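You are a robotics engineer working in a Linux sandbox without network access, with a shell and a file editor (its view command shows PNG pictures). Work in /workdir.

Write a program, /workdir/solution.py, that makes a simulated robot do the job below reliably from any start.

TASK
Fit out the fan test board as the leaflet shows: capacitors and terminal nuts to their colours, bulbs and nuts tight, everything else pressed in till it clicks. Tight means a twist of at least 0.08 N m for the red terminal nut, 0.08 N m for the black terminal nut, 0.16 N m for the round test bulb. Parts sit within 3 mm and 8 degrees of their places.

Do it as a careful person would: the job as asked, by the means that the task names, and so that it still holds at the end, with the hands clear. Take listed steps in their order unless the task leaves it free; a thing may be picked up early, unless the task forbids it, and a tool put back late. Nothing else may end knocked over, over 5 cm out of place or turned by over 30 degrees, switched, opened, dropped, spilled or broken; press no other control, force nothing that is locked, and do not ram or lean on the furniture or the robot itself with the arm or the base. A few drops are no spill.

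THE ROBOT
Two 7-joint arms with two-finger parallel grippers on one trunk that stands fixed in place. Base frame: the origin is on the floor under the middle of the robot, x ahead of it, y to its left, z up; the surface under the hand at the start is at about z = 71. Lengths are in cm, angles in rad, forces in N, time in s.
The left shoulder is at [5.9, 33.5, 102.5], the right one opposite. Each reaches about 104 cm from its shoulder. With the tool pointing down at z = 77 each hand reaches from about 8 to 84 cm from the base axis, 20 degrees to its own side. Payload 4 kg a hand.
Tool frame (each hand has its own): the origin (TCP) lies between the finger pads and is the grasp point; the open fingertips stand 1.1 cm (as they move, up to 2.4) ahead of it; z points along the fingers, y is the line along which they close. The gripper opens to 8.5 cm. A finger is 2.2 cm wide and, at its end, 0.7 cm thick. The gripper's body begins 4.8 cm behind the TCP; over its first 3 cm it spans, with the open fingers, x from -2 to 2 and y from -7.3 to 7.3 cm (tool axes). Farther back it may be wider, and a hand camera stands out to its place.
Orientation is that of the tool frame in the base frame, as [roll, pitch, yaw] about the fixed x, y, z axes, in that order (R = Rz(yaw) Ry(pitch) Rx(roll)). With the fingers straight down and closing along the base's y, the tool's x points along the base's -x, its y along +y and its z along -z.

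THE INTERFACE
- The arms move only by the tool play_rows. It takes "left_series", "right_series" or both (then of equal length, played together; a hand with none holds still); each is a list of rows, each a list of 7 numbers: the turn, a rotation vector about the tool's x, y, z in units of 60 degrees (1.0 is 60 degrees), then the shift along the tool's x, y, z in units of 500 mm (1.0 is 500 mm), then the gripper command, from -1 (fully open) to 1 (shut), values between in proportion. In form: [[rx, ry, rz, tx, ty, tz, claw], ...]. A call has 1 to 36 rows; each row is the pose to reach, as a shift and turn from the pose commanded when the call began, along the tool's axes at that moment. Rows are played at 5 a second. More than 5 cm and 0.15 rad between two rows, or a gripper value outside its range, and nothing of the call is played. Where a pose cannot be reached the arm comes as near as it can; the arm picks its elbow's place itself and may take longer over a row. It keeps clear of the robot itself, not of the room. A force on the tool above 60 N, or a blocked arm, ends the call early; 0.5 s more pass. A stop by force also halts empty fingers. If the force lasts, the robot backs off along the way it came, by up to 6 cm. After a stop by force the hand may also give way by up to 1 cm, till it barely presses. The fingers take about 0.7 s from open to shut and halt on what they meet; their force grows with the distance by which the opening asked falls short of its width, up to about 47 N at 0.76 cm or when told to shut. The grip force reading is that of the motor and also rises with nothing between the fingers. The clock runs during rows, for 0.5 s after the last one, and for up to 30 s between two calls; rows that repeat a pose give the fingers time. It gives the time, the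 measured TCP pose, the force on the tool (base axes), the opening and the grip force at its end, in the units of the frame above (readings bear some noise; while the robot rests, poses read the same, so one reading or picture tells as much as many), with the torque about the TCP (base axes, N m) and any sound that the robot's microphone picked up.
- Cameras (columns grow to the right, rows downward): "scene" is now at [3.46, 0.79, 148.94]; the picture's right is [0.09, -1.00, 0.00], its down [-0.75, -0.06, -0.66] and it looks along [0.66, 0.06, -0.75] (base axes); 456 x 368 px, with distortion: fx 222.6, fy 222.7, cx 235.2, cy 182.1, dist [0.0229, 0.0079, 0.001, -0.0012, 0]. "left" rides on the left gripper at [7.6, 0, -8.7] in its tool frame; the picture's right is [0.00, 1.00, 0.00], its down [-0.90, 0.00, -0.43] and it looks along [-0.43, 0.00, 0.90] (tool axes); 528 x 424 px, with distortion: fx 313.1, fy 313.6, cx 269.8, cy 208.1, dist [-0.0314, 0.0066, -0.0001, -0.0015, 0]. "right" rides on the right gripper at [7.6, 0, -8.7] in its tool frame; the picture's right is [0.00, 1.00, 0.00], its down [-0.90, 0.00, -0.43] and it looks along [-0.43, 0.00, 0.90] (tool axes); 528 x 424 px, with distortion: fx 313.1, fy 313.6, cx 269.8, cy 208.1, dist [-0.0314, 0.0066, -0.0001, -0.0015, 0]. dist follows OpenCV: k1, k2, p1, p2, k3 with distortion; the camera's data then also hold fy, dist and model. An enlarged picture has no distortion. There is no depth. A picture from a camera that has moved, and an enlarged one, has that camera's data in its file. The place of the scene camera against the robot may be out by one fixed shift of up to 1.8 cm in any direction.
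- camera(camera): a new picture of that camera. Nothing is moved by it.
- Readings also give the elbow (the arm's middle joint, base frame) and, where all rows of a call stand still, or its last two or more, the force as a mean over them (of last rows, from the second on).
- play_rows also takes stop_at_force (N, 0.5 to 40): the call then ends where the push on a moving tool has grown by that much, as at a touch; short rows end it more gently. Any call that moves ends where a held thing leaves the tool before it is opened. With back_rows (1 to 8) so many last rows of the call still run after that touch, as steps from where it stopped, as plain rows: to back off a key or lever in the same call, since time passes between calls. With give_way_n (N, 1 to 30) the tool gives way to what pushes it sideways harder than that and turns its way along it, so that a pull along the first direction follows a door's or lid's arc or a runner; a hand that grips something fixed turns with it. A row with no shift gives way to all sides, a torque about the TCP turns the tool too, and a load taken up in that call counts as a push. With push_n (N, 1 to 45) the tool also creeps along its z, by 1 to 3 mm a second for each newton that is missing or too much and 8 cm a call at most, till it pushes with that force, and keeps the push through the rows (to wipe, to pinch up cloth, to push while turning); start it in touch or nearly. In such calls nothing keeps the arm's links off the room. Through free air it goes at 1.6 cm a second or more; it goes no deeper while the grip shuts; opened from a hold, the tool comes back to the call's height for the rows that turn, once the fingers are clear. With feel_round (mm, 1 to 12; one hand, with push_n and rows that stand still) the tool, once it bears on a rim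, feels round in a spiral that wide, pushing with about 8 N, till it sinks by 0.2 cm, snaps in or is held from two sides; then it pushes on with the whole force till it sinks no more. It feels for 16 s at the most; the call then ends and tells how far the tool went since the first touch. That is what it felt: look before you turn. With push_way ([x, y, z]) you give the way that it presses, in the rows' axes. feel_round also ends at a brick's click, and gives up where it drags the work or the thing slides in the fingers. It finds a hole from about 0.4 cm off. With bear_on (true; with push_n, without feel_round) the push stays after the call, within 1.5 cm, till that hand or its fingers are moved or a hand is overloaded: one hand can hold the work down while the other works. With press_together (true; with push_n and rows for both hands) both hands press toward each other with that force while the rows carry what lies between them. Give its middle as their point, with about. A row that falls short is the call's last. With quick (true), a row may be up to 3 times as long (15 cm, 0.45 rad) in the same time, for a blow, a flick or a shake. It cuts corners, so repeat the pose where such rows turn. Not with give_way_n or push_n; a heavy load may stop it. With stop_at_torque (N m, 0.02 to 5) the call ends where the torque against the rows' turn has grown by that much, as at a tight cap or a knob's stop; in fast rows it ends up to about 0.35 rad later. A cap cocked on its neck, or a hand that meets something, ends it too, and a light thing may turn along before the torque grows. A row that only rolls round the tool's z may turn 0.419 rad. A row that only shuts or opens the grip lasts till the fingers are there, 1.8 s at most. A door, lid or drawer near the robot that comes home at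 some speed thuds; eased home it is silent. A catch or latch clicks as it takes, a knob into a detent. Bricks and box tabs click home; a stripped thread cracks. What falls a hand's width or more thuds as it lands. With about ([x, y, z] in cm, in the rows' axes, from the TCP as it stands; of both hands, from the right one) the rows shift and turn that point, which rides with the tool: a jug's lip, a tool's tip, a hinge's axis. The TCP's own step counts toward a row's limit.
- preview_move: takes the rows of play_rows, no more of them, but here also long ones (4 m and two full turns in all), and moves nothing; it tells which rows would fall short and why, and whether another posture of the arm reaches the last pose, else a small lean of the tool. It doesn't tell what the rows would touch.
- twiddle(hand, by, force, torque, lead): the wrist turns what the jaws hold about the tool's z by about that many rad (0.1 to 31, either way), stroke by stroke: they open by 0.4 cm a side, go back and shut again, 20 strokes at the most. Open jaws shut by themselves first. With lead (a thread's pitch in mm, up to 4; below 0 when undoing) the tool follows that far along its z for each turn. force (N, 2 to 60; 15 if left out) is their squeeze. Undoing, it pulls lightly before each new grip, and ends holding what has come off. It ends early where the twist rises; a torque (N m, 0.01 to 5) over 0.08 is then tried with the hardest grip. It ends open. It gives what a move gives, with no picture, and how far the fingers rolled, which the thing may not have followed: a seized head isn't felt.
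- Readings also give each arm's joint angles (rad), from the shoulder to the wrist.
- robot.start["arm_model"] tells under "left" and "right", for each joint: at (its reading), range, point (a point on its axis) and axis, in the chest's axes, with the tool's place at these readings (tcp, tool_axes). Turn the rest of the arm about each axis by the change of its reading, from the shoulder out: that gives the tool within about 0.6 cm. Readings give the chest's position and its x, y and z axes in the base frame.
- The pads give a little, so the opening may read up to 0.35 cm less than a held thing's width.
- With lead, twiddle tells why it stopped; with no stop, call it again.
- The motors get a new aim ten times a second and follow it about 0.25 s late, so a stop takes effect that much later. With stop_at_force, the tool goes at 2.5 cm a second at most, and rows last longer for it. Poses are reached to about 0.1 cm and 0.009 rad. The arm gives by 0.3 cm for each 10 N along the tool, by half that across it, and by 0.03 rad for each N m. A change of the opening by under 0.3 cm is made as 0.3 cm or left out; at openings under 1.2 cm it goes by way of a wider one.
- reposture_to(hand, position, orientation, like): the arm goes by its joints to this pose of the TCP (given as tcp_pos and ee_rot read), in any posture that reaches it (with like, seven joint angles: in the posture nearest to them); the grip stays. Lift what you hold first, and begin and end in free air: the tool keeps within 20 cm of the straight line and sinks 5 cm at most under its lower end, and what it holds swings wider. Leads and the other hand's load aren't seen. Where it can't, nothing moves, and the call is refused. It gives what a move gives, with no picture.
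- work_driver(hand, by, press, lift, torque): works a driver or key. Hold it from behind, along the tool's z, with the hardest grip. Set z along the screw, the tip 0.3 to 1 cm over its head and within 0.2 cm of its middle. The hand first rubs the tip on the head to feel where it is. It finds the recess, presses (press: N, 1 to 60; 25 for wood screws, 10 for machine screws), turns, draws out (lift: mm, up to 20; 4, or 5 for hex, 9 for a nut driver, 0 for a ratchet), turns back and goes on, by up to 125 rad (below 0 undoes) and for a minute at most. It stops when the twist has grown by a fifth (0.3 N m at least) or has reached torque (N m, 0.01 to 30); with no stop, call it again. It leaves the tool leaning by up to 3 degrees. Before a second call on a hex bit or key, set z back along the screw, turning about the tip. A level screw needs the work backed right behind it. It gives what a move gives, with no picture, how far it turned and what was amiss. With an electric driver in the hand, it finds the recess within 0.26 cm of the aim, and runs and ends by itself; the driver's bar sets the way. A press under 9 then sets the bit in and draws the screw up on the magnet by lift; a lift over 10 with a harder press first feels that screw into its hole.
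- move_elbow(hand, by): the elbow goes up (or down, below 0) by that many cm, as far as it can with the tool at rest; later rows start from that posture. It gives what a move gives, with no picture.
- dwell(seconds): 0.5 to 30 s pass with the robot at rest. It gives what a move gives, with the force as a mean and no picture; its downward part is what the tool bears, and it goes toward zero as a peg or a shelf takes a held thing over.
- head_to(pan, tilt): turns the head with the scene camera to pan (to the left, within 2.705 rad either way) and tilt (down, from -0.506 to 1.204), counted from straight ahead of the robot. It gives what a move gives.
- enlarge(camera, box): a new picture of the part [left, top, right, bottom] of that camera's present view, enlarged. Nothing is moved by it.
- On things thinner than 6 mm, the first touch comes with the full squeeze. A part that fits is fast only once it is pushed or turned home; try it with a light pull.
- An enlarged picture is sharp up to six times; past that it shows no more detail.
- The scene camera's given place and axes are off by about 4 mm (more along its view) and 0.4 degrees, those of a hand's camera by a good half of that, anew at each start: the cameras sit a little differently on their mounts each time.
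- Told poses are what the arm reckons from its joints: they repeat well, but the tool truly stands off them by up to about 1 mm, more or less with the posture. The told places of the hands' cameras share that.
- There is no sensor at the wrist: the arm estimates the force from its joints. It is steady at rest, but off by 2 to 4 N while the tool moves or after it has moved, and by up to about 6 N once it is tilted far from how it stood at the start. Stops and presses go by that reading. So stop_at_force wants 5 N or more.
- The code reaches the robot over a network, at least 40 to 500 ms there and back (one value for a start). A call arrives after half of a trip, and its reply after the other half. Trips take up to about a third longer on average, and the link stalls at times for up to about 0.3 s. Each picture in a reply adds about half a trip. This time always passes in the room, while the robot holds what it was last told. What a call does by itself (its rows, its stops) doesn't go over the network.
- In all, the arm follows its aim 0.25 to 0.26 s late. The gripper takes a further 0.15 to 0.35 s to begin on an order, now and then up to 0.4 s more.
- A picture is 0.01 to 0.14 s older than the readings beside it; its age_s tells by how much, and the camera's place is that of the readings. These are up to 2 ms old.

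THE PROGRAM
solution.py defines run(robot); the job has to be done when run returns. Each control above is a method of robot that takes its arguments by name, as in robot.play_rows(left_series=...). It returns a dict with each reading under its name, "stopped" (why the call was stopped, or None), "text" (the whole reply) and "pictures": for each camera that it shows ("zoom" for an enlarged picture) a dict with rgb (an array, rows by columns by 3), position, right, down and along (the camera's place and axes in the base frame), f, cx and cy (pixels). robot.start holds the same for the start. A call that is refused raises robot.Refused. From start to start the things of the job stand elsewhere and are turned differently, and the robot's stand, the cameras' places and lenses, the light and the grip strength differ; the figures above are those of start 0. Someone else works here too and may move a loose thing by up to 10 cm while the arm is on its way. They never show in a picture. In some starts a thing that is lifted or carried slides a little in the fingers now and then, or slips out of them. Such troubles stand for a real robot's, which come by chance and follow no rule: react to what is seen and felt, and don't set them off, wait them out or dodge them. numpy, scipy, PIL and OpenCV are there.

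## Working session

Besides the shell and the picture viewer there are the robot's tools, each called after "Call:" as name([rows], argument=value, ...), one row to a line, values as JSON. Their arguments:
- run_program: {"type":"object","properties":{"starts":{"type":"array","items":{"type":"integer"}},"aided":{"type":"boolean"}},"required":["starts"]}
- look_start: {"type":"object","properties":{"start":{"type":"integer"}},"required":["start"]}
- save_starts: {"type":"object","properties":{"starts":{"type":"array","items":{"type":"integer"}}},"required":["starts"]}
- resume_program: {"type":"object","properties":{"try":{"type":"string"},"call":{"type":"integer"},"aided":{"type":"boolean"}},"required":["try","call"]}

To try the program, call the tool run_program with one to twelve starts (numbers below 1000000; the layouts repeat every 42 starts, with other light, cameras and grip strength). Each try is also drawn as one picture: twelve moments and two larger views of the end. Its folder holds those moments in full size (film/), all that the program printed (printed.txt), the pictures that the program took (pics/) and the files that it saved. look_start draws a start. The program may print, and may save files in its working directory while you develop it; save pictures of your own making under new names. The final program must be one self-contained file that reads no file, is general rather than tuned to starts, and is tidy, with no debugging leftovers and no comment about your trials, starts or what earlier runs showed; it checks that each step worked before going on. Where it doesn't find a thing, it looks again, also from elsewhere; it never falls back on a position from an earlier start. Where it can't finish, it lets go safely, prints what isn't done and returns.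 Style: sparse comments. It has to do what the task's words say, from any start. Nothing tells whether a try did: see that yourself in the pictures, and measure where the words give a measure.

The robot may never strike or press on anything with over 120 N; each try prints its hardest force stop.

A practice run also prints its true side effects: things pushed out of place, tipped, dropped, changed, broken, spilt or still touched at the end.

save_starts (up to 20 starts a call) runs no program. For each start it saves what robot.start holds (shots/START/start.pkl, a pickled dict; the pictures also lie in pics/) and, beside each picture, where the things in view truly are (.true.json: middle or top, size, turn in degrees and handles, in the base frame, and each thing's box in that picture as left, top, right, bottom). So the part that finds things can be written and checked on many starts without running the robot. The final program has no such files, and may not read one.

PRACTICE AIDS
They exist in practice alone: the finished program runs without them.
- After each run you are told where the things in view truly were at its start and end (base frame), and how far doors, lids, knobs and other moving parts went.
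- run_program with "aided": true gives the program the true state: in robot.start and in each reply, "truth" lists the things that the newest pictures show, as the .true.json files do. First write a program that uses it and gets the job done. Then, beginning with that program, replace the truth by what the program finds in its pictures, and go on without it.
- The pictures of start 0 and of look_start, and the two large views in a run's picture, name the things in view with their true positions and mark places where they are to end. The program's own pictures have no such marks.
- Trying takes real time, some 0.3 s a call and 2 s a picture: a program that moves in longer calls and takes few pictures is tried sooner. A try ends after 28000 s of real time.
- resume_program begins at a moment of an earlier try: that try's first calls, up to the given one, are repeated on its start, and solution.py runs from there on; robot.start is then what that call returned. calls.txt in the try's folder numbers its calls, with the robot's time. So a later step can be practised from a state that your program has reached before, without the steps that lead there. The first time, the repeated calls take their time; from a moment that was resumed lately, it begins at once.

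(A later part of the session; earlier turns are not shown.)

View /workdir/tmp/a.png

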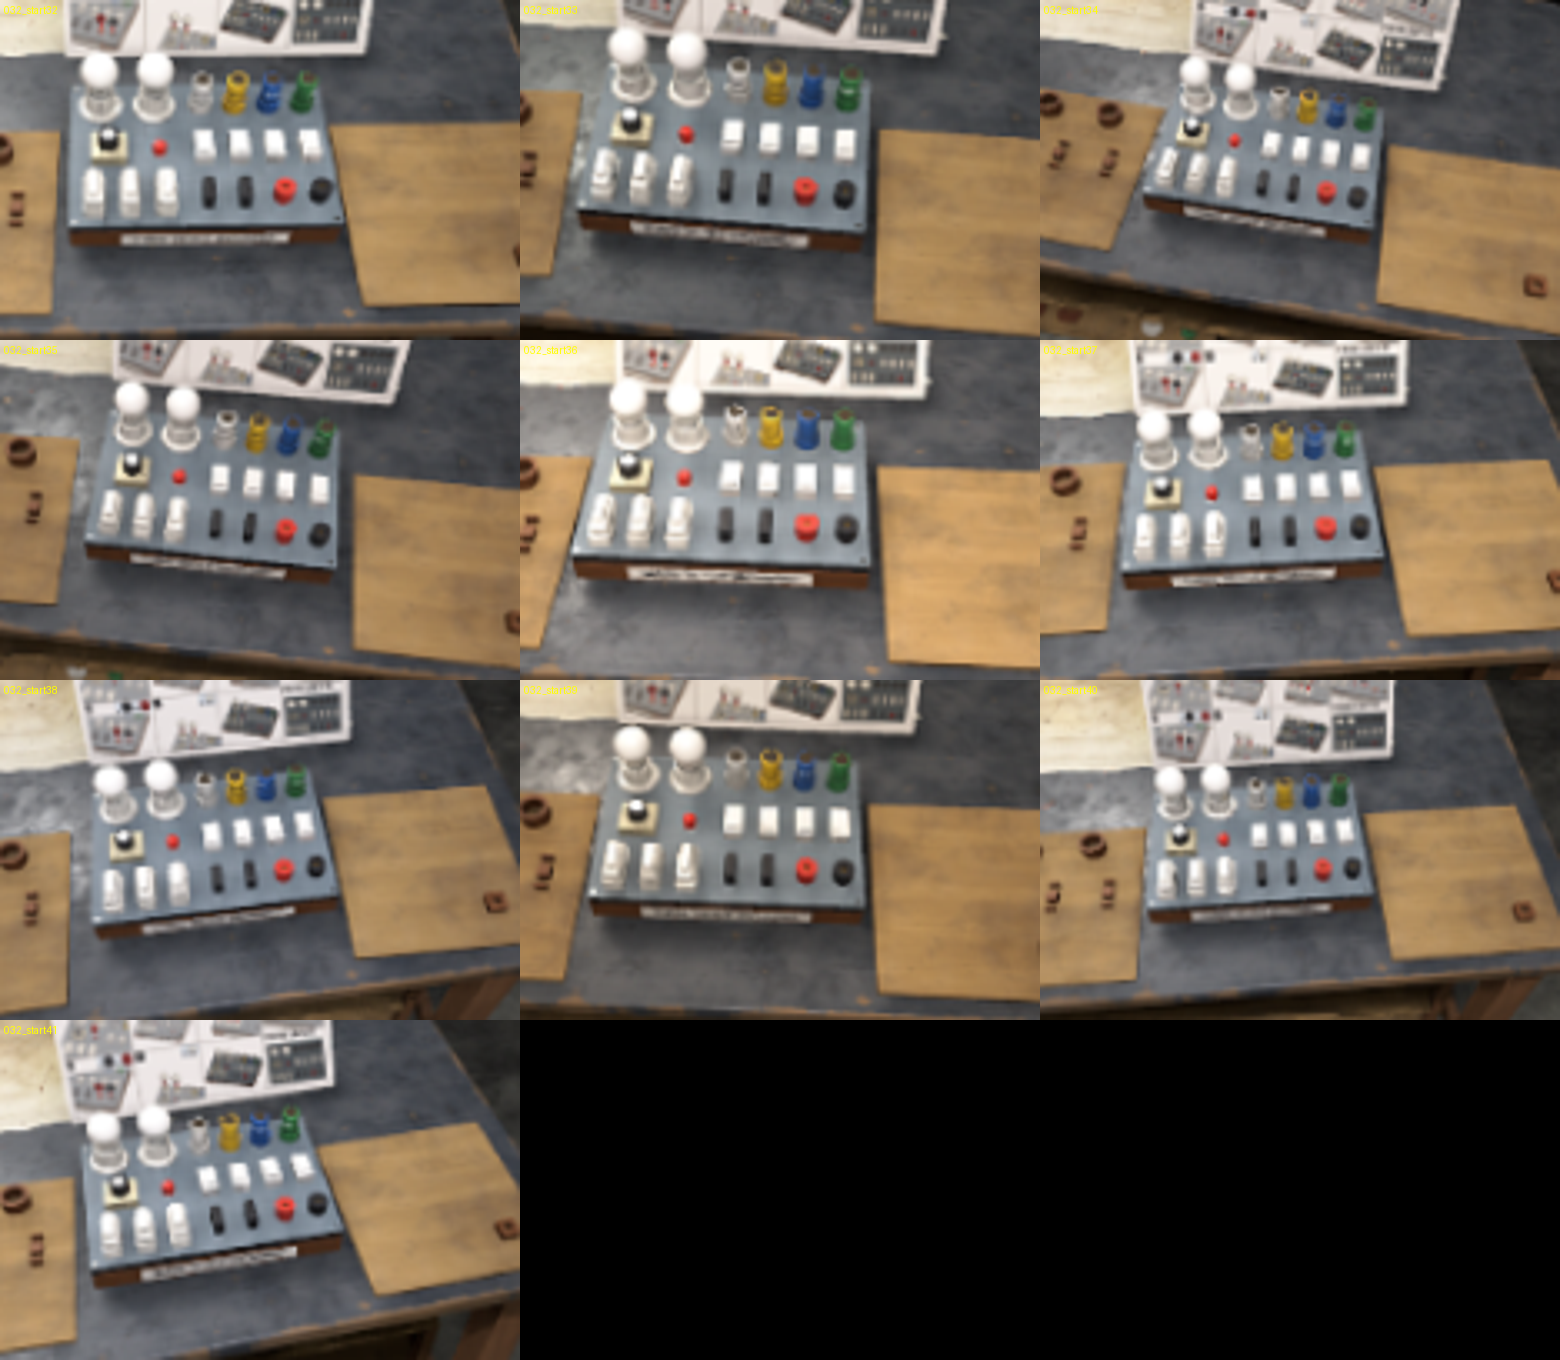

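```bash
cd /workdir; cat tmp/pick.py; cat dev/off.py; cat dev/z_debug.py; cat runs/032_start38/pics/912_zoom.json; ls runs/032_start38/pics/*.png | sed 's/.*\///' | tr '\n' ' '
```

```text
import sys,glob,cv2,numpy as np
run,cols=sys.argv[1],int(sys.argv[2]); ims=[]
for t in sys.argv[3:]:
    for f in sorted(glob.glob(f'/workdir/runs/{run}/dbg/{t}*.jpg')):
        im=cv2.resize(cv2.imread(f),(480,385)); cv2.putText(im,f.split('/')[-1][:-4],(3,14),0,0.5,(0,255,255)); ims.append(im)
while len(ims)%cols: ims.append(0*ims[0])
cv2.imwrite('/workdir/tmp/a.png',np.vstack([np.hstack(ims[k:k+cols]) for k in range(0,len(ims),cols)]))
"""offline Fitter from a state file: F=fitter(start,'runs/.../stateNN.pkl')"""
import os; os.environ['PARTS']='a_geom b_models c_vision d_arm e_bench f_plan g_job'
exec(open('/workdir/dev/lib.py').read())
def note(*a): print(*a)
class FakeRobot:
    Refused=KeyError
    def __init__(s,k): s.start=pickle.load(open(f'/workdir/shots/{k%42}/start.pkl','rb'))
def fitter(k,path):
    f=Fitter(FakeRobot(k)); d,b=pickle.load(open(path,'rb')),f.bench
    b.board,b.origin,b.mats=d['board'],d['origin'],d['mats']; b.leaflet=d.get('leaflet',moved(b.origin,LEAFLET_PLACE-EX))
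    for p,v in zip(b.parts,d['parts']): p.T,p.bay,p.last_seen,p.setbacks=v
    for j,(k,done) in zip(f.jobs,d['jobs']): j.part,j.done=None if k is None else b.parts[k],done
    return f
SH={k.name:k.shape for k in KINDS.values()}; SH.update(board=BOARD,leaflet=LEAFLET,**MATS)
def saved(path):
    d=pickle.load(open(path,'rb')); v=View.__new__(View); v.f,v.centre,v.T=d['f'],d['centre'],d['T']; v.rgb=np.float32(cv2.imdecode(d['png'],1)); v.size=np.array(v.rgb.shape[1::-1])
    v.blinds=[(SH[s] if isinstance(s,str) else hand_shape(s),T) for s,T in d['blinds']]
    return v,d['items'],[(SH[s],T) for s,T in d['others']]


# DEBUG
import os, pickle, sys, time, glob, traceback
np.set_printoptions(suppress=True, precision=2, linewidth=250)
STATE = dict(calls=0, time=0.0, snaps=0, log=None, robot=None)
def eul(T): return Rotation.from_matrix(T[:3, :3]).as_euler('xyz', degrees=True).round(1)
def note(*a):
    if STATE['log']:
        print(f"{STATE['time']:7.1f}", *[round(float(x), 2) if isinstance(x, (float, np.floating)) else x for x in a], file=STATE['log'], flush=True)
def begin(robot):
    STATE.update(log=open('log.txt', 'w'), calls_log=open('mycalls.txt', 'w'), robot=robot, time=robot.start['time'], t0=time.time())
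    os.makedirs('dbg', exist_ok=True)
    for side in ('left', 'right'):
        if side not in robot.start.get('pictures', {}):
            robot.start.setdefault('pictures', {})[side] = robot.camera(camera=side)['pictures'][side]
def called(arm, control, arguments, reply):
    STATE['time'] = reply.get('time', STATE['time'])
    if control in ('camera', 'enlarge'):
        STATE['truth'] = reply.get('truth'); return
    extra = {k: v for k, v in reply.items() if not k.startswith(('time', 'stopped', 'stops so far', 'text', 'pictures', 'truth', 'chest', 'head', 'left_', 'right_', 'left joints allow', 'right joints allow'))}
    args = {k: (len(v) if k.endswith('series') else np.round(v, 2).tolist() if not isinstance(v, str) else v) for k, v in arguments.items()}
    r = lambda n: reply.get(arm.side + '_' + n)
    print(f"{STATE['time']:7.1f}", control, args, 'p', r('tcp_pos'), 'F', r('contact_force'), 'M', r('moment'), 'w', r('gripper_width'), r('grasp_force'), 'q', r('joint angles'), (reply['stopped'] or '')[:110], extra or '', file=STATE['calls_log'], flush=True)
    if (extra and extra != {'heard': 'snap'} and 'sank and bears' not in str(reply['stopped'])) or (reply['stopped'] and not any(w in reply['stopped'] for w in ('as much as was asked', 'sank and bears'))): note('    !', arm.side, control, (reply['stopped'] or '')[:110], extra or '')
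def plan_note(job, step):
    if step.action:
        tool = None if step.T is None else step.T @ step.grasp.G
        note(' >', step.action, step.arm.side, round(float(step.cost), 1), 'w', step.grasp and float(step.grasp.width), '' if tool is None else (tool[:3, 3].round(1), 'tilt', round(angle(tool[:3, 2], -EZ) / DEG)), step.slack)
def snap(tag, views, items, others=None):
    for v in views:
        im = np.clip(v.rgb[..., ::-1], 0, 255).astype('u1').copy()
        for sh, T in items:
            if sh is LEAFLET: continue
            seen = open_edges(sh, T, v, in_line(sh, T, v, items if others is None else others), 1); P, M, role, _ = sh.contour(apply(inv(T), v.eye)); role = np.minimum(role, seen); seen = role > 0
            for q, r in zip(v.project(apply(T, P[seen])), role[seen]):
                cv2.circle(im, (int(q[0] * 16), int(q[1] * 16)), 16 if len(views) == 1 else 8, [0, (255, 255, 0), (0, 255, 255), (0, 255, 0)][r], -1, cv2.LINE_AA, 4)
        STATE['snaps'] += 1
        name = f"dbg/{STATE['time']:06.1f}_{STATE['snaps']:03d}_{tag}"
        cv2.imwrite(name + '.jpg', im)
        if len(views) == 1 or tag == 'inspect':
            names = {id(k.shape): k.name for k in KINDS.values()}; names.update({id(BOARD): 'board', id(LEAFLET): 'leaflet', id(MATS['left']): 'left', id(MATS['right']): 'right'})
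            blind = lambda s: names.get(id(s)) or next(round(w / 10, 1) for w in range(90) if hand_shape.cache_info() and abs(s.corners[0][:, 1].max() + w / 20) < 0.03)
            pickle.dump(dict(png=cv2.imencode('.jpg', np.clip(v.rgb, 0, 255).astype('u1'), [1, 97])[1], f=v.f, centre=v.centre, T=v.T, blinds=[(blind(s), T) for s, T in v.blinds], items=[(names[id(s)], T) for s, T in items], others=[(names[id(s)], T) for s, T in others or []], truth=STATE.get('truth')), open(name + '.pkl', 'wb'))
def dump(f):
    b = f.bench
    return dict(board=b.board, origin=b.origin, leaflet=b.leaflet, mats=b.mats, parts=[(p.T, p.bay, p.last_seen, p.setbacks) for p in b.parts], jobs=[(None if j.part is None else b.parts.index(j.part), j.done) for j in f.jobs], arms=[(a.mount, a.balance, a.opening, a.lens | dict(rgb=a.lens['rgb'].shape)) for a in f.arms], job=None, time=STATE['time'])
def checkpoint(f, job):
    k = (f.jobs + [None]).index(job)
    note('=====', k, job, 'cpu', round(time.process_time()), 'real', round(time.time() - STATE['t0']))
    pickle.dump(dump(f), open(f'dbg/state{k:02d}.pkl', 'wb'))
def restore(f):
    if not CFG.get('state') or f.robot.start['time'] < 1: return False
    d, b = pickle.load(open(CFG['state'], 'rb')), f.bench
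    b.board, b.origin, b.mats = d['board'], d['origin'], d['mats']
    b.leaflet = d.get('leaflet', moved(b.origin, LEAFLET_PLACE))
    for p, v in zip(b.parts, d['parts']): p.T, p.bay, p.last_seen, p.setbacks = v
    for j, (k, done) in zip(f.jobs, d['jobs']): j.part, j.done = None if k is None else b.parts[k], done
    for a, v in zip(f.arms, d['arms']): a.mount, a.balance, a.opening = v[:3]
    return True
def skip(job):
    only = CFG.get('only', {}).get(int(round(STATE['robot'].start['left_tcp_pos'][0] * 100)))
    return job.done or (only is not None and not any(w in job.kind.name for w in only.split()))
_run = run
def run(robot):
    try: _run(robot)
    except Exception: note(traceback.format_exc()); print('CRASH', traceback.format_exc()[-300:])
    note('END cpu', round(time.process_time()), 'real', round(time.time() - STATE['t0']))
def print(*a, **k):
    import builtins
    if 'file' in k: builtins.print(*a, **k)
    else: note(*a)
{"position": [42.96, -19.91, 92.92], "right": [-0.7046, 0.7096, -0.0032], "down": [0.6373, 0.6348, 0.4368], "along": [0.312, 0.3059, -0.8995], "f": 450.7, "cx": 264.9, "cy": 210.2, "age_s": 0.035}000_left.png 000_right.png 000_scene.png 004_right.png 007_right.png 009_right.png 012_right.png 014_right.png 017_right.png 019_right.png 022_right.png 024_right.png 027_right.png 029_right.png 033_left.png 036_left.png 038_left.png 041_left.png 043_left.png 046_left.png 048_left.png 051_left.png 053_left.png 056_left.png 058_left.png 062_zoom.png 068_zoom.png 072_zoom.png 076_zoom.png 084_zoom.png 087_zoom.png 088_zoom.png 090_zoom.png 091_zoom.png 098_zoom.png 102_zoom.png 112_zoom.png 117_zoom.png 121_zoom.png 125_zoom.png 133_zoom.png 135_zoom.png 136_zoom.png 1381_zoom.png 1386_zoom.png 1391_zoom.png 1392_zoom.png 1394_zoom.png 1395_zoom.png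 139_zoom.png 1409_zoom.png 140_zoom.png 1450_zoom.png 1455_zoom.png 1459_zoom.png 1460_zoom.png 1462_zoom.png 1463_zoom.png 146_zoom.png 1477_zoom.png 1519_left.png 151_zoom.png 1521_left.png 1523_left.png 1525_left.png 1527_zoom.png 1535_left.png 1537_left.png 1539_left.png 1541_left.png 1543_zoom.png 1548_zoom.png 1551_zoom.png 1552_zoom.png 1554_zoom.png 1555_zoom.png 1566_zoom.png 1571_zoom.png 1574_zoom.png 1577_zoom.png 1584_zoom.png 1586_zoom.png 1587_zoom.png 1589_zoom.png 1590_zoom.png 1596_zoom.png 159_zoom.png 1601_zoom.png 164_zoom.png 169_zoom.png 172_zoom.png 180_zoom.png 184_zoom.png 185_zoom.png 187_zoom.png 188_zoom.png 194_zoom.png 199_zoom.png 206_zoom.png 212_zoom.png 216_zoom.png 217_zoom.png 219_zoom.png 220_zoom.png 230_zoom.png 236_zoom.png 239_zoom.png 240_zoom.png 242_zoom.png 243_zoom.png 254_zoom.png 258_right.png 260_right.png 262_right.png 264_right.png 267_zoom.png 272_right.png 275_right.png 277_right.png 279_right.png 283_zoom.png 293_right.png 295_right.png 297_right.png 299_right.png 302_zoom.png 304_right.png 306_right.png 308_right.png 310_right.png 312_right.png 314_right.png 317_right.png 319_right.png 321_right.png 323_right.png 325_right.png 327_right.png 330_zoom.png 334_right.png 336_right.png 338_right.png 340_right.png 342_zoom.png 352_right.png 354_right.png 356_right.png 358_right.png 360_zoom.png 369_right.png 371_right.png 374_right.png 376_right.png 378_zoom.png 386_right.png 388_right.png 391_right.png 393_right.png 395_zoom.png 400_zoom.png 403_zoom.png 406_zoom.png 414_zoom.png 416_zoom.png 417_zoom.png 419_zoom.png 420_zoom.png 428_zoom.png 433_zoom.png 438_zoom.png 441_zoom.png 448_zoom.png 450_zoom.png 451_zoom.png 453_zoom.png 454_zoom.png 465_zoom.png 470_zoom.png 474_zoom.png 481_zoom.png 486_zoom.png 490_zoom.png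 493_zoom.png 500_zoom.png 502_zoom.png 503_zoom.png 505_zoom.png 507_zoom.png 513_zoom.png 520_zoom.png 522_zoom.png 527_zoom.png 531_zoom.png 534_zoom.png 541_zoom.png 543_zoom.png 544_zoom.png 546_zoom.png 547_zoom.png 557_zoom.png 563_zoom.png 566_zoom.png 569_zoom.png 576_zoom.png 578_zoom.png 579_zoom.png 581_zoom.png 582_zoom.png 589_zoom.png 596_zoom.png 601_zoom.png 604_zoom.png 605_zoom.png 607_zoom.png 608_zoom.png 618_zoom.png 623_zoom.png 627_zoom.png 628_zoom.png 630_zoom.png 631_zoom.png 641_zoom.png 646_zoom.png 649_zoom.png 652_zoom.png 663_zoom.png 665_zoom.png 666_zoom.png 668_zoom.png 669_zoom.png 675_zoom.png 682_zoom.png 687_zoom.png 690_zoom.png 693_zoom.png 701_zoom.png 703_zoom.png 704_zoom.png 706_zoom.png 707_zoom.png 722_right.png 724_right.png 726_right.png 728_right.png 730_right.png 732_right.png 734_right.png 736_right.png 739_right.png 741_right.png 743_right.png 745_right.png 747_right.png 749_right.png 751_right.png 753_right.png 755_right.png 757_right.png 759_right.png 761_right.png 763_right.png 765_right.png 767_right.png 769_right.png 771_right.png 773_right.png 775_right.png 777_right.png 781_left.png 783_left.png 785_left.png 787_left.png 789_left.png 791_left.png 793_left.png 795_left.png 797_left.png 799_left.png 801_left.png 803_left.png 805_left.png 807_left.png 809_left.png 811_left.png 813_zoom.png 819_zoom.png 822_zoom.png 823_zoom.png 825_zoom.png 826_zoom.png 838_zoom.png 887_zoom.png 893_zoom.png 896_zoom.png 897_zoom.png 899_zoom.png 900_zoom.png 912_zoom.png 
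```

```bash
cd /workdir; sed -n 820,1310p solution.py
```

```text
# ---------------------------------------------------------------- arms

class Setback(Exception):
    """A step did not work; the part is to be tried afresh."""


class Missing(Setback):
    """A part is nowhere to be seen."""


def zyz(R):
    return (np.arctan2(R[..., 1, 2], R[..., 0, 2]), np.arccos(R[..., 2, 2].clip(-1, 1)),
            np.arctan2(R[..., 2, 1], -R[..., 2, 0]))


class Linkage:
    """Closed-form kinematics of one arm, taken as ball, hinge and ball."""

    SWIVELS = np.radians([0, 12, 24, 36, 48, 60, 72])

    def __init__(self, model, chest):
        points, axes = np.array(model["point"]), np.array(model["axis"])
        self.shoulder = np.array([*points[0, :2], points[1, 2]]) + chest
        self.side = np.sign(self.shoulder[1])
        self.upper, self.fore = np.linalg.norm(points[3] - points[1]), np.linalg.norm(points[5] - points[3])
        self.hand = np.linalg.norm(model["tcp"] - points[5])
        self.limits = np.array(model["range"])[:, 1]
        R, self.signs = np.eye(3), []
        for k, (axis, q) in enumerate(zip(axes, model["at"])):
            self.signs.append(np.sign((R.T @ axis)[1 if k % 2 else 2]))
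            R = turn(unit(axis) * q) @ R
        self.signs = np.array(self.signs)
        self.mount = R.T @ np.array(model["tool_axes"]).T

    def forward(self, q):
        """The tool's pose, the elbow and the wrist."""
        R, frames = np.eye(3), []
        for k in range(7):
            R = R @ about(EY if k % 2 else EZ, q[..., k] * self.signs[k])
            frames.append(R)
        elbow = self.shoulder + frames[2][..., 2] * self.upper
        wrist = elbow + frames[4][..., 2] * self.fore
        return pose(R @ self.mount, wrist + R[..., 2] * self.hand), elbow, wrist

    def is_usual(self, q):
        """Whether the joints stand as solve would have them: the wrist not folded over, the shoulder not wound up."""
        return q[5] * self.signs[5] > -0.7 and q[1] * self.signs[1] > -0.3 and np.all(np.abs(q[[0, 2]]) < 2.9)

    def is_steady(self, T):
        """For each tool pose, whether the wrist keeps clear of where it would flip round."""
        q, strain = self.solve(T)
        return (strain < 0.85) & (q[:, 5] * self.signs[5] > 0.5)

    def solve(self, T):
        """For each tool pose, the easiest joint angles and their strain; 1 or more is out of reach."""
        T = np.asarray(T).reshape(-1, 1, 4, 4)
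        line = T[..., :3, 3] - T[..., :3, 2] * self.hand - self.shoulder
        length = np.linalg.norm(line, axis=-1, keepdims=True)
        span, line = length.clip(20, self.upper + self.fore - 0.01), line / length
        up = unit(EZ - line * line[..., 2:])
        out = np.cos(self.SWIVELS)[:, None] * up + np.sin(self.SWIVELS)[:, None] * self.side * np.cross(up, line)
        cos = (self.upper ** 2 + span ** 2 - self.fore ** 2) / (2 * self.upper * span)
        u = line * cos + out * np.sqrt(1 - cos ** 2)
        f, n = unit(line * span - u * self.upper), np.cross(out, line)
        U, F = (np.stack([np.cross(n, a), n, a], -1) for a in (u, f))
        q = np.stack([*zyz(U), np.arccos((u * f).sum(-1).clip(-1, 1)),
                      *zyz(np.swapaxes(F, -1, -2) @ T[..., :3, :3] @ self.mount.T)], -1) * self.signs
        room = self.limits - np.abs(q)
        strain = np.max([(length[..., 0] - self.upper - self.fore + 5.5) / 4 + 0 * room[..., 0],
                         (0.45 - room[..., 5]) / 0.35, (0.6 - np.abs(q[..., 5])) / 0.35, (0.4 - room[..., 3]) / 0.3,
                         (0.65 - room[..., 6]) / 0.45, (0.65 - room[..., 4]) / 0.4, (0.5 - room[..., 1]) / 0.4,
                         (0.35 - np.abs(q[..., 1])) / 0.25], 0).clip(0)
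        best = (strain + 0.5 * (self.SWIVELS - 0.1) ** 2).argmin(1)
        rows = np.arange(len(q))
        return q[rows, best], strain[rows, best]


FINGERS_DOWN = np.diag([1.0, -1, -1])
ROW_SHIFT, ROW_TURN = 4.0, 0.13


def line_to(start, goal, step=ROW_SHIFT):
    length, turned = gap(start, goal)
    n = int(max(length / step, turned / ROW_TURN)) + 1
    return [between(start, goal, k / n) for k in range(1, n + 1)]


class Arm:
    """An arm with its gripper and its camera. Part and grasp tell what it holds, and how; sight is the picture
    that the grasp was measured in, and doubt what has happened since."""

    def __init__(self, robot, side, readings):
        self.robot, self.side, self.readings = robot, side, readings
        self.link = Linkage(robot.start["arm_model"][side], np.array(robot.start["chest position"]))
        self.lens = robot.start["pictures"][side]
        self.mount, self.balance = inv(self.T) @ told_pose(self.lens), np.ones(3)
        self.rest = pose(FINGERS_DOWN, (36, 48 * self.link.side, 102))
        self.opening = 8.5
        self.part = self.grasp = self.planned = self.sight = self.doubt = None

    def reading(self, name):
        return np.array(self.readings[f"{self.side}_{name}"])

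    @property
    def T(self):
        return pose(Rotation.from_euler("xyz", self.reading("ee_rot")).as_matrix(), self.reading("tcp_pos"))

    @property
    def width(self):
        return float(self.reading("gripper_width"))

    @property
    def roll_left(self):
        """How much farther the wrist can safely roll clockwise."""
        return self.link.limits[6] - 0.3 - self.reading("joint angles")[6] * self.link.signs[6]

    @property
    def load(self):
        """The pose of the held part."""
        return self.T @ inv(self.grasp.G)

    @property
    def pinches(self):
        return self.width > max(0.5, self.opening + 0.15, self.grasp.width - 1.3)

    @property
    def blind(self):
        return hand_shape(round(self.width, 1)), self.T

    def call(self, control, **arguments):
        try:
            reply = getattr(self.robot, control)(**arguments)
        except self.robot.Refused as refusal:
            raise Setback(f"{control} was refused: {refusal}") from None
        self.readings.update(reply)
        self.readings["clicked"] |= any(sound in str(reply.get("heard")) for sound in ("snap", "click"))
        if self.part and (not self.pinches or "left the tool" in str(reply["stopped"])):
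            raise Setback(f"the {self.part.kind.name} slipped")
        return reply

    def play(self, poses, **options):
        """Takes the tool through the poses; gives why it did not get to the end, or None."""
        for k in range(0, len(poses), 36):
            steps = inv(self.T) @ np.array(poses[k:k + 36])
            rows = np.c_[rotvec(steps[:, :3, :3]) / (60 * DEG), steps[:, :3, 3] / 50,
                         np.full(len(steps), 1 - min(self.opening, 8.5) / 4.25)]
            reply = self.call("play_rows", **{self.side + "_series": rows.tolist()}, **options)
            if reply["stopped"] or any("out of reach" in key for key in reply):
                return reply["stopped"] or "out of reach"
        return None

    def move(self, goal, step=ROW_SHIFT, **options):
        return self.play(line_to(self.T, goal, step), **options)

    def creep(self, goal, step=0.5, force=8):
        """Goes straight to the goal or till it touches something; tells whether it got there."""
        return not self.move(goal, step, stop_at_force=force) or gap(self.T, goal)[0] < 0.25

    def grip(self, opening):
        self.opening = opening
        self.play([self.T])

    def push(self, force, poses, **options):
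        """Goes through the poses while pressing straight down."""
        return self.play(poses, push_n=force, push_way=(-self.T[2, :3]).tolist(), **options)

    def press(self, force):
        """Presses on the spot, giving way sideways so that nothing gets cocked."""
        self.push(force, [self.T] * 8, give_way_n=3)

    def is_held_down(self):
        """Pulls lightly; tells whether what is in the fingers stayed where it is."""
        low = self.T
        self.move(moved(low, 0.5 * EZ), 0.15)
        if self.T[2, 3] - low[2, 3] > 0.22:
            return False
        self.move(moved(self.T, -0.4 * EZ), 0.2)
        return True

    def lower_load(self, by):
        """Takes the held part to hang lower in the fingers than was thought."""
        T, view = moved(self.load, -by * EZ), self.sight[0]
        self.grasp = Grasps(inv(T) @ self.T, self.grasp.width, self.grasp.flaw)
        self.sight = view, view.T @ inv(self.T @ self.mount) @ T

    def cloud(self):
        clouds = [hand_cloud(round(2 * w) / 2, 0.0) for w in (self.width, self.width if self.part else self.opening)]
        if self.part:
            clouds.append(apply(inv(self.grasp.G), self.part.shape.points))
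        return np.float32(np.vstack(clouds))

    def path(self, goal, relief):
        """Poses along which the joints turn evenly, raised so as to pass over everything."""
        start, share = self.T, np.linspace(0, 1, 61)
        joints = self.reading("joint angles")
        swept = self.link.forward(joints + share[:, None] * (self.link.solve(goal)[0][0] - joints))[0]
        first, last = inv(swept[0]) @ start, inv(swept[-1]) @ goal
        P = np.array([T @ between(first, last, t) for T, t in zip(swept, share)])
        if self.part:  # away from the table's edges, in case the part slips
            inland = P.copy()
            inland[:, :2, 3] = np.maximum(P[:, :2, 3], np.minimum(P[[0, -1], :2, 3].min(0), relief.inland))
            P = inland if self.link.solve(inland)[1].max() <= max(0.85, self.link.solve(P)[1].max()) else P
        run = np.cumsum([0] + [np.dot(gap(A, B), (1, 12)) for A, B in zip(P, P[1:])])
        least = P[:, 2, 3] + relief.lift(P, self.cloud())
        P[:, 2, 3] = np.maximum(P[:, 2, 3], ((least - 1e3 * (least < P[:, 2, 3] + 1e-3))
                                             - 0.7 * (np.abs(run - run[:, None]) - 1).clip(0)).max(1))
        rows = np.cumsum([0] + [max(np.divide(gap(A, B), (ROW_SHIFT, ROW_TURN))) + 1e-6 for A, B in zip(P, P[1:])])
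        marks = np.interp(np.linspace(0, rows[-1], int(rows[-1]) + 2), rows, np.arange(len(P)) * (1 - 1e-9))
        poses = [between(P[int(m)], P[int(m) + 1], m % 1) for m in marks]
        if gap(start, P[0])[0] > 0.3:
            poses = line_to(start, P[0], 3) + poses
        return poses + line_to(P[-1], goal, 2)

    def travel(self, goal, relief):
        """Goes to the goal through free air; tells whether it got there."""
        for attempt in range(3):
            if attempt == 2 or not self.link.is_usual(self.reading("joint angles")):
                self.unwind(goal, relief)
            why = self.play(self.path(goal, relief))
            if why and why != "out of reach":
                raise Setback(f"the {self.side} arm was stopped on its way: {why}")
            if np.all(np.less(gap(self.T, goal), (0.6, 0.04))):
                return True
        return False

    def unwind(self, goal, relief):
        """Changes, well above the bench, to the posture that suits the goal."""
        def aloft(T):
            return moved(T, EZ * relief.lift(T, self.cloud(), 9))

        self.move(aloft(self.T))
        self.move(aloft(moved(self.T, (self.rest - self.T)[:3, 3] * 0.5)))
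        goal = aloft(goal)
        with contextlib.suppress(self.robot.Refused):
            self.readings.update(self.robot.reposture_to(
                hand=self.side, position=goal[:3, 3].tolist(), like=self.link.solve(goal)[0][0].tolist(),
                orientation=Rotation.from_matrix(goal[:3, :3]).as_euler("xyz").tolist()))

    def rise(self, relief):
        """Goes straight up till the hand and its load are above whatever is near."""
        lift = relief.lift(self.T, self.cloud(), 0.5)
        if lift > 0.2:
            self.move(moved(self.T, EZ * lift), 1.5)

    def park(self, relief):
        if gap(self.T, self.rest)[0] > 3:
            self.travel(self.rest, relief)

    def viewpoint(self, eye, target, relief, roll=0):
        """A tool pose with the camera at or near eye and the target well clear of the fingers in its picture."""
        eyes = eye + np.outer(np.arange(0, 25, 4), unit((self.link.shoulder - eye) * (1, 1, 0)))
        R = np.array([swing(EZ, target - e) for e in eyes])[:, None] @ yaws(10) @ swing([0, -0.25, 1], EZ)
        tools = (pose(R, eyes[:, None]) @ inv(self.mount)).reshape(-1, 4, 4)
        strain = self.link.solve(tools)[1]
        turned = np.arccos((tools[:, :3, 0] @ about(EZ, roll * DEG)[:, 0]).clip(-1, 1))
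        cost = 2 * strain + 10 * (strain > 0.85) + turned + 0.5 * np.repeat(np.arange(len(eyes)), 36)
        handy = np.argsort(cost)[:40]
        lift = relief.lift(tools[handy], self.cloud())
        k = (cost[handy] + 0.5 * lift).argmin()
        return moved(tools[handy[k]], EZ * lift[k])

    def view(self, centre=None, radius=0.0, blinds=()):
        """A picture from the hand: all of it, or an enlarged one of what lies within radius of centre."""
        if centre is None:
            picture = self.call("camera", camera=self.side)["pictures"][self.side]
        else:
            x, y, depth = apply(inv(self.T @ self.mount), centre)
            scale, size = self.lens["f"] / max(depth, 1), np.array(self.lens["rgb"].shape[1::-1])
            half = size * np.clip(radius * scale / size[1], 1 / 12, 1 / 2)
            middle = np.clip((x * scale + self.lens["cx"], y * scale + self.lens["cy"]), half, size - half)
            box = [int(v) for v in (*(middle - half), *(middle + half))]
            picture = self.call("enlarge", camera=self.side, box=box)["pictures"]["zoom"]
        return View(picture, self.T @ self.mount, self.balance, [self.blind, *blinds])


# ---------------------------------------------------------------- what stands where

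class Part:
    """One of the twenty parts. T is its pose while it lies loose, bay its pose on the board once it is fitted,
    trace about where it was left if it has been lost, and faith how much speaks for which of its ends is which."""

    def __init__(self, kind):
        self.kind, self.shape = kind, kind.shape
        self.T = self.bay = self.last_seen = self.trace = None
        self.held, self.astray, self.setbacks, self.bad_holds = False, False, 0, []
        self.faith = 0.0

    @property
    def centre(self):
        return apply(self.T, self.shape.middle)

    def lose(self):
        self.last_seen, self.trace, self.T, self.bay = self.centre, None if self.held else self.T, None, None
        self.held, self.astray, self.setbacks = False, True, self.setbacks + 1


def overlap(kind, T, things):
    """The share of the part's core that lies inside other things."""
    P = apply(T, kind.core)
    inside = np.zeros(len(P), bool)
    for shape, U in things:
        if np.linalg.norm(apply(U, shape.middle) - P[0]) < shape.reach + 2 * kind.shape.reach:
            inside |= shape.distance(apply(inv(U), P)) < -0.1
    return inside.mean()


class Bench:
    """The board, the two mats, the leaflet and the parts, as last seen. Origin is the middle of the bench."""

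    def __init__(self, jobs):
        self.jobs, self.parts = jobs, [Part(job.kind) for job in jobs]
        self.board = self.origin = self.leaflet = None
        self.mats, self.false_finds = {}, []

    @property
    def table(self):
        return self.board[2, 3] - BOARD_HEIGHT

    def take_bearings(self, mat):
        """Reckons the bench's middle from the board or from the right mat, whichever stands more squarely."""
        T = max(self.board, moved(mat, -MAT_PLACES["right"]), key=lambda T: T[0, 0])
        self.origin = shift(*T[:2, 3], self.board[2, 3])

    def loose(self):
        return [p for p in self.parts if p.T is not None and p.bay is None and not p.held]

    def things(self, *skip):
        return [(BOARD, self.board), (LEAFLET, self.leaflet), *[(MATS[side], T) for side, T in self.mats.items()],
                *[(p.shape, self.board @ p.bay) for p in self.parts if p.bay is not None and p not in skip],
                *[(p.shape, p.T) for p in self.loose() if p not in skip]]

    def traces(self):
        """Where lost parts may still lie beside the board."""
        return [(p.shape, p.trace) for p in self.parts if p.T is None and p.trace is not None
                and apply(p.trace, p.shape.middle)[2] < self.board[2, 3]]

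    def grounds(self, centre, radius, on_board):
        """Free points of the table, the mats and perhaps the plate around a spot, grouped by how a part leans there."""
        P = grid([*centre[:2], self.table], radius, 0.25)
        (x, y, _), (behind, aside, _) = (apply(inv(T), P).T for T in (self.origin, self.leaflet))
        P = P[(x > -23) & (y > -50) & ((behind < 0) | (np.abs(aside) > LEAFLET.high[1]))]
        over = (np.abs(apply(inv(self.board), P)[:, :2]) < (11.3, 16.3)).all(1)
        P[over, 2] = self.board[2, 3]
        P = P if on_board else P[~over]
        for shape, T in self.things():
            if shape.reach < 5:
                near = np.nonzero(np.linalg.norm(P - apply(T, shape.middle), axis=1) < shape.reach)[0]
                P = np.delete(P, near[shape.distance(apply(inv(T), P[near] + 1.1 * EZ)) < 0], 0)
        slopes = []
        for T in self.mats.values():
            beyond = apply(inv(T), P)[:, [0, 1, 0, 1]] * (1, 1, -1, -1) - np.tile(MAT_SIZE, 2) / 2
            for k, out in enumerate((EX, EY, -EX, -EY)):
                edge = (beyond.argmax(1) == k) & (np.abs(beyond[:, k] - 0.5) < 1.2) & (P[:, 2] < T[2, 3])
                slopes.append((about(T[:3, :3] @ np.cross(EZ, out), 18 * DEG),
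                               P[edge] + np.outer(MAT_HEIGHT - 0.33 * beyond[edge, k], EZ)))
            P[:, 2] = np.maximum(P[:, 2], T[2, 3] * (beyond.max(1) < 0.2))
        return [(UPRIGHT, P), *slopes]

    def places(self, kind, grounds, fallen):
        places = [(rest, *ground) for rest in (kind.rests if fallen else kind.usual) for ground in grounds]
        mat = self.mats.get("right" if kind.name == "lens" else "left")
        if kind.in_holder and mat is not None:
            height, play = kind.in_holder + kind.shape.low[2], 1.25 * (kind.name == "link")
            spots = [grid(apply(mat, np.array([*at, height])), play, 0.25) for at in HOLDERS[kind.name]]
            places.append((UPRIGHT, UPRIGHT, np.vstack(spots)))
        if fallen and kind.name == "fuse":
            across_bases = [grid((-ROW, y, 0.9), 1.5, 0.25) for y in (FUSE_BAYS[1:] + FUSE_BAYS[:-1]) / 2]
            places.append((ON_SIDE, UPRIGHT, apply(self.board, np.vstack(across_bases))))
        for job in self.jobs:
            if fallen and job.kind is kind and not job.part:
                heights = np.arange(0, job.depth + 0.3, 0.25) + kind.shape.low[2]
                places.append((UPRIGHT, UPRIGHT, apply(self.board @ job.seat, np.outer(heights, EZ))))
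        return places

    def is_seated(self, kind, T):
        return any(job.takes(kind, T, self.board) for job in self.jobs if not job.part)

    def miss(self, part, score):
        """Gives up a part that was not to be had; if it also looked wrong close up, that is held against the spot."""
        if score < DOUBTFUL and part.setbacks:
            self.false_finds.append((part.kind, part.T))
        part.lose()

    def likelihood(self, kind, T):
        """Less than 1 for an unusual pose, and for a spot where such a part has been taken to be in error."""
        errors = sum(k is kind and kind.differ(T, U)[0] < 2.5 for k, U in self.false_finds)
        return 0.7 ** errors * (0.8 if T[2, 2] < -0.9 else 0.55 if self.is_seated(kind, T) else 1)

    def settle(self, kind, T, views, others, rough=True):
        """Fits a guess to the pictures that show it; gives its score and its pose."""
        top = apply(T, kind.shape.middle)[None] + 0.5 * EZ
        views = [v for v in views if v.clear(top, [(BOARD, self.board)] * int(top[0, 2] < self.board[2, 3]))[0]]
        if len(views) < 2:
            return None, T
        if rough:
            T = fit(kind.shape, T, views, (0.45, 0.35, 0.25), belief((1, 1, 0.1), (0.025, 0.025, 0.3)), others, 3)
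        T = fit(kind.shape, T, views, (0.3, 0.2, 0.15, 0.1), belief((1, 1, 0.4), (0.15, 0.15, 0.3)), others, 2)
        return judge(kind.shape, T, views, others, kind.colour), T

    def check_mats(self, views, centre):
        """Seeks a mat near the centre afresh, in case it has been moved."""
        for side, T in self.mats.items():
            if np.linalg.norm((T[:3, 3] - centre)[:2]) < 22:
                others = [(shape, U) for shape, U in self.things() if shape is not MATS[side]]
                score = judge(MATS[side], T, views, others, COLOURS.index("mat"))
                found = locate(MATS[side], "mat", T, views, 13, 30, others) if score < 0.3 else (0, T)
                if found[0] > max(0.25, score + 0.08):
                    self.mats[side] = found[1]

    def sort_out(self, views, centre, radius, wanted, fallen):
        """Checks the parts that the pictures should show, then seeks the missing ones of the wanted kinds."""
        for part in self.loose():
            score, T = self.settle(part.kind, part.T, views, self.things(part), False)
            if score is not None:
                part.last_seen, part.T = part.centre, T if score > SURE else None
        missing = [p for p in self.parts if p.T is None and p.bay is None and not p.held and p.kind.name in wanted]
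        if not missing:
            return
        cues, known, found = [Cues(v, 1.0) for v in views], self.things(), []
        grounds = self.grounds(centre, radius, fallen)
        for kind in dict.fromkeys(p.kind for p in missing):
            count = sum(p.kind is kind for p in missing)
            tries = guesses(kind, self.places(kind, grounds, fallen), cues, 8 + 5 * count + 6 * fallen)
            found += [(*self.settle(kind, T, views, known), kind) for T in tries]
        found = [(score * self.likelihood(kind, T), T, kind) for score, T, kind in found if score]
        while missing and found:
            found.sort(key=first_of)
            score, T, kind = found.pop()
            if score < DOUBTFUL:
                break
            part = next((p for p in missing if p.kind is kind), None)
            others = self.things()[int(self.is_seated(kind, T)):]
            if part and overlap(kind, T, others) < (0.25 if kind.name == "bulb" else 0.1):
                part.T, part.trace, part.faith = T, None, 0.5 if fallen else 1.5
                missing.remove(part)
        for part in self.loose():
            part.T = self.settle(part.kind, part.T, views, self.things(part), False)[1]
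            for view in views if part.kind.family == "capacitor" else ():
                part.T = right_way_round(part, part.T, view, self.things(part))


SURE, DOUBTFUL = 0.3, 0.22
CLOSE_UP = (0.2, 0.14, 0.1, 0.07, 0.05)


def close_fit(shape, T, view, others, info, wide=()):
    return fit(shape, T, [view], wide + CLOSE_UP, info, others, play=0.005)


def end_over_end(T, length):
    return T @ pose(about(EY, np.pi), length * EZ)


def end_vote(kind, T, view, others):
    """How much the colour of a capacitor's visible end speaks for this pose; below zero it speaks against it."""
    ends = (0, -1), (kind.shape.high[2], 1)
    facing, z, out = max((unit(view.eye - apply(T, z * EZ)) @ T[:3, 2] * out, z, out) for z, out in ends)
    disc, rim = (apply(T, r * yaws(18)[:, 0] + z * EZ) for r in (0.5, 1.1))
    disc = disc[view.clear(disc, in_line(kind.shape, T, view, others))]
    if facing < 0.22 or len(disc) < 8:
        return 0.0
    colour = np.median(view.colours(disc), 0) + 10
    if kind.name.startswith("white"):  # the metal end can glare, so a bright end proves little
        return out * np.clip(5 - 8 * colour.mean() / np.percentile(view.colours(rim).mean(1) + 10, 70), -1, 3)
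    hue = np.array(PALETTE[COLOURS[kind.colour]][:2])
    return out * np.clip(4 - 8 * np.log(colour[:2] / colour[1:]) @ hue / (hue @ hue), -3, 3)


def right_way_round(part, T, view, others):
    """The pose, turned end over end once the pictures taken so far speak against it."""
    kind, shape = part.kind, part.shape

    def edge_vote(lengths):
        tries = [close_fit(shape, end_over_end(T, z), view, others, belief(0.2, 0.02)) for z in lengths]
        best, U = max(((support(shape, U, view, others), U) for U in tries), key=first_of)
        return U, support(shape, T, view, others) - best

    if kind.family == "capacitor":
        other, vote = end_over_end(T, shape.high[2]), end_vote(kind, T, view, others)
        if vote and kind.name.startswith("white") and np.linalg.norm(view.eye - T[:3, 3]) < 0.025 * view.f:
            edges = edge_vote([shape.high[2]])[1]
            vote += np.clip(edges - np.clip(edges, -5, 5), -3, 3)
    elif kind.family == "rocker":
        other, edges = edge_vote([2.6, shape.high[2]])
        vote = np.clip(edges / 2, -3, 3)
    else:
        return T
    faith = min(part.faith + vote, 4)
    part.faith = abs(faith)
    return T if faith >= 0 else other
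```

```bash
cd /workdir; cat > tmp/pp.py <<'E'
import sys,glob,cv2,numpy as np
run,cols=sys.argv[1],int(sys.argv[2]); ims=[]
fs=sorted(glob.glob(f'/workdir/runs/{run}/pics/*.png'),key=lambda f:int(f.split('/')[-1].split('_')[0]))
for t in sys.argv[3:]:
    a,b=(t.split('-')*2)[:2]
    for f in fs:
        if int(a)<=int(f.split('/')[-1].split('_')[0])<=int(b):
            w=1600//cols if cols>3 else 528
            im=cv2.resize(cv2.imread(f),(w,int(w*424/528)),interpolation=cv2.INTER_AREA); cv2.putText(im,f.split('/')[-1][:-4],(3,14),0,0.5,(0,255,255)); ims.append(im)
while len(ims)%cols: ims.append(0*ims[0])
cv2.imwrite('/workdir/tmp/a.png',np.vstack([np.hstack(ims[k:k+cols]) for k in range(0,len(ims),cols)]))
E
python3 tmp/pp.py 032_start38 4 33-46 675-728 && echo ok
```

```text
ok
```

View /workdir/tmp/a.png

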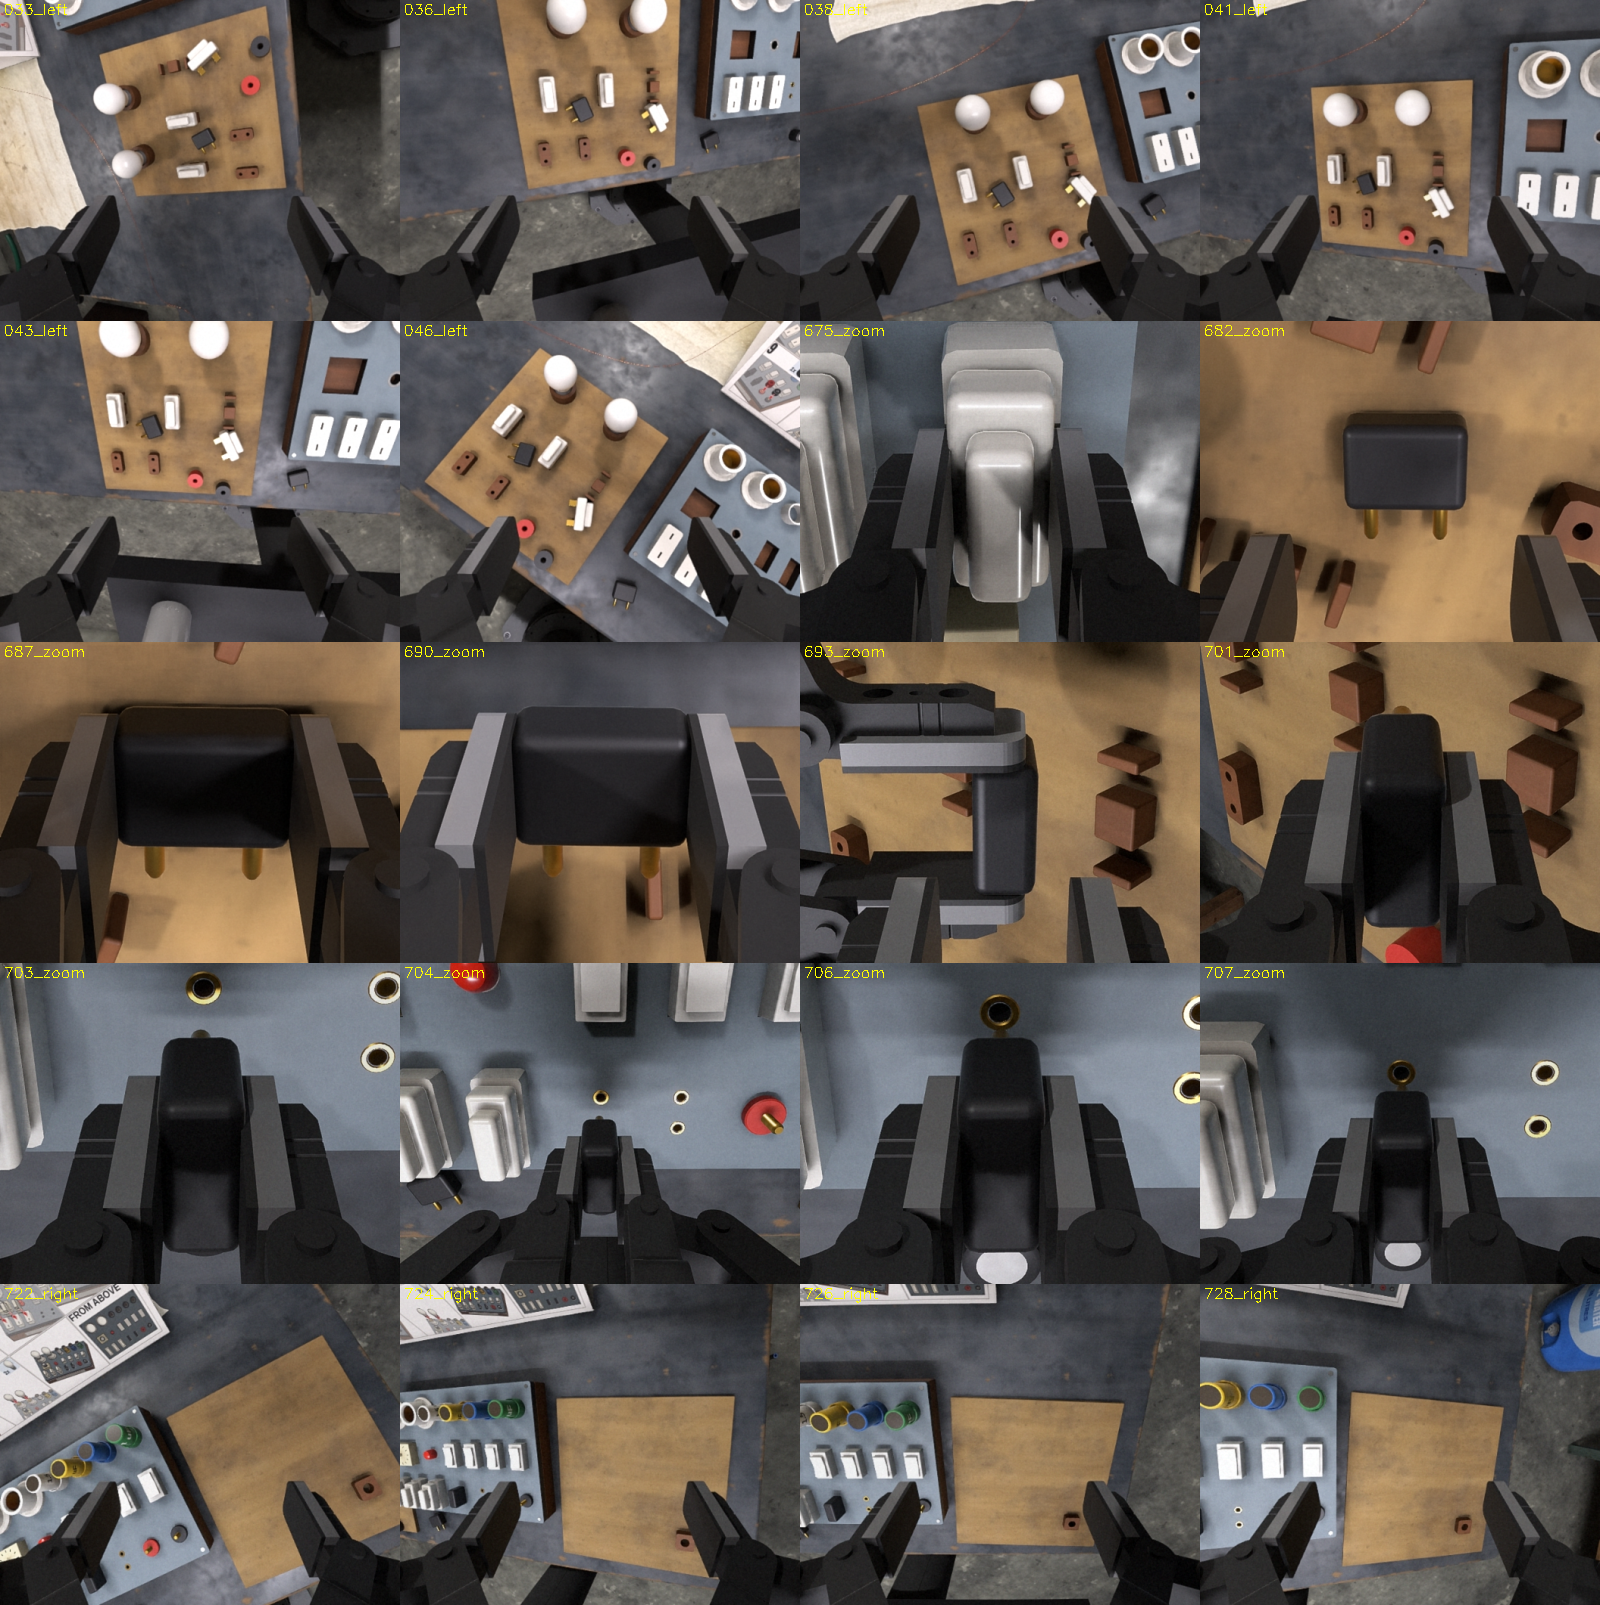

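```bash
cd /workdir; python3 tmp/pp.py 032_start38 5 755-813 1519-1543 && echo ok
```

```text
ok
```

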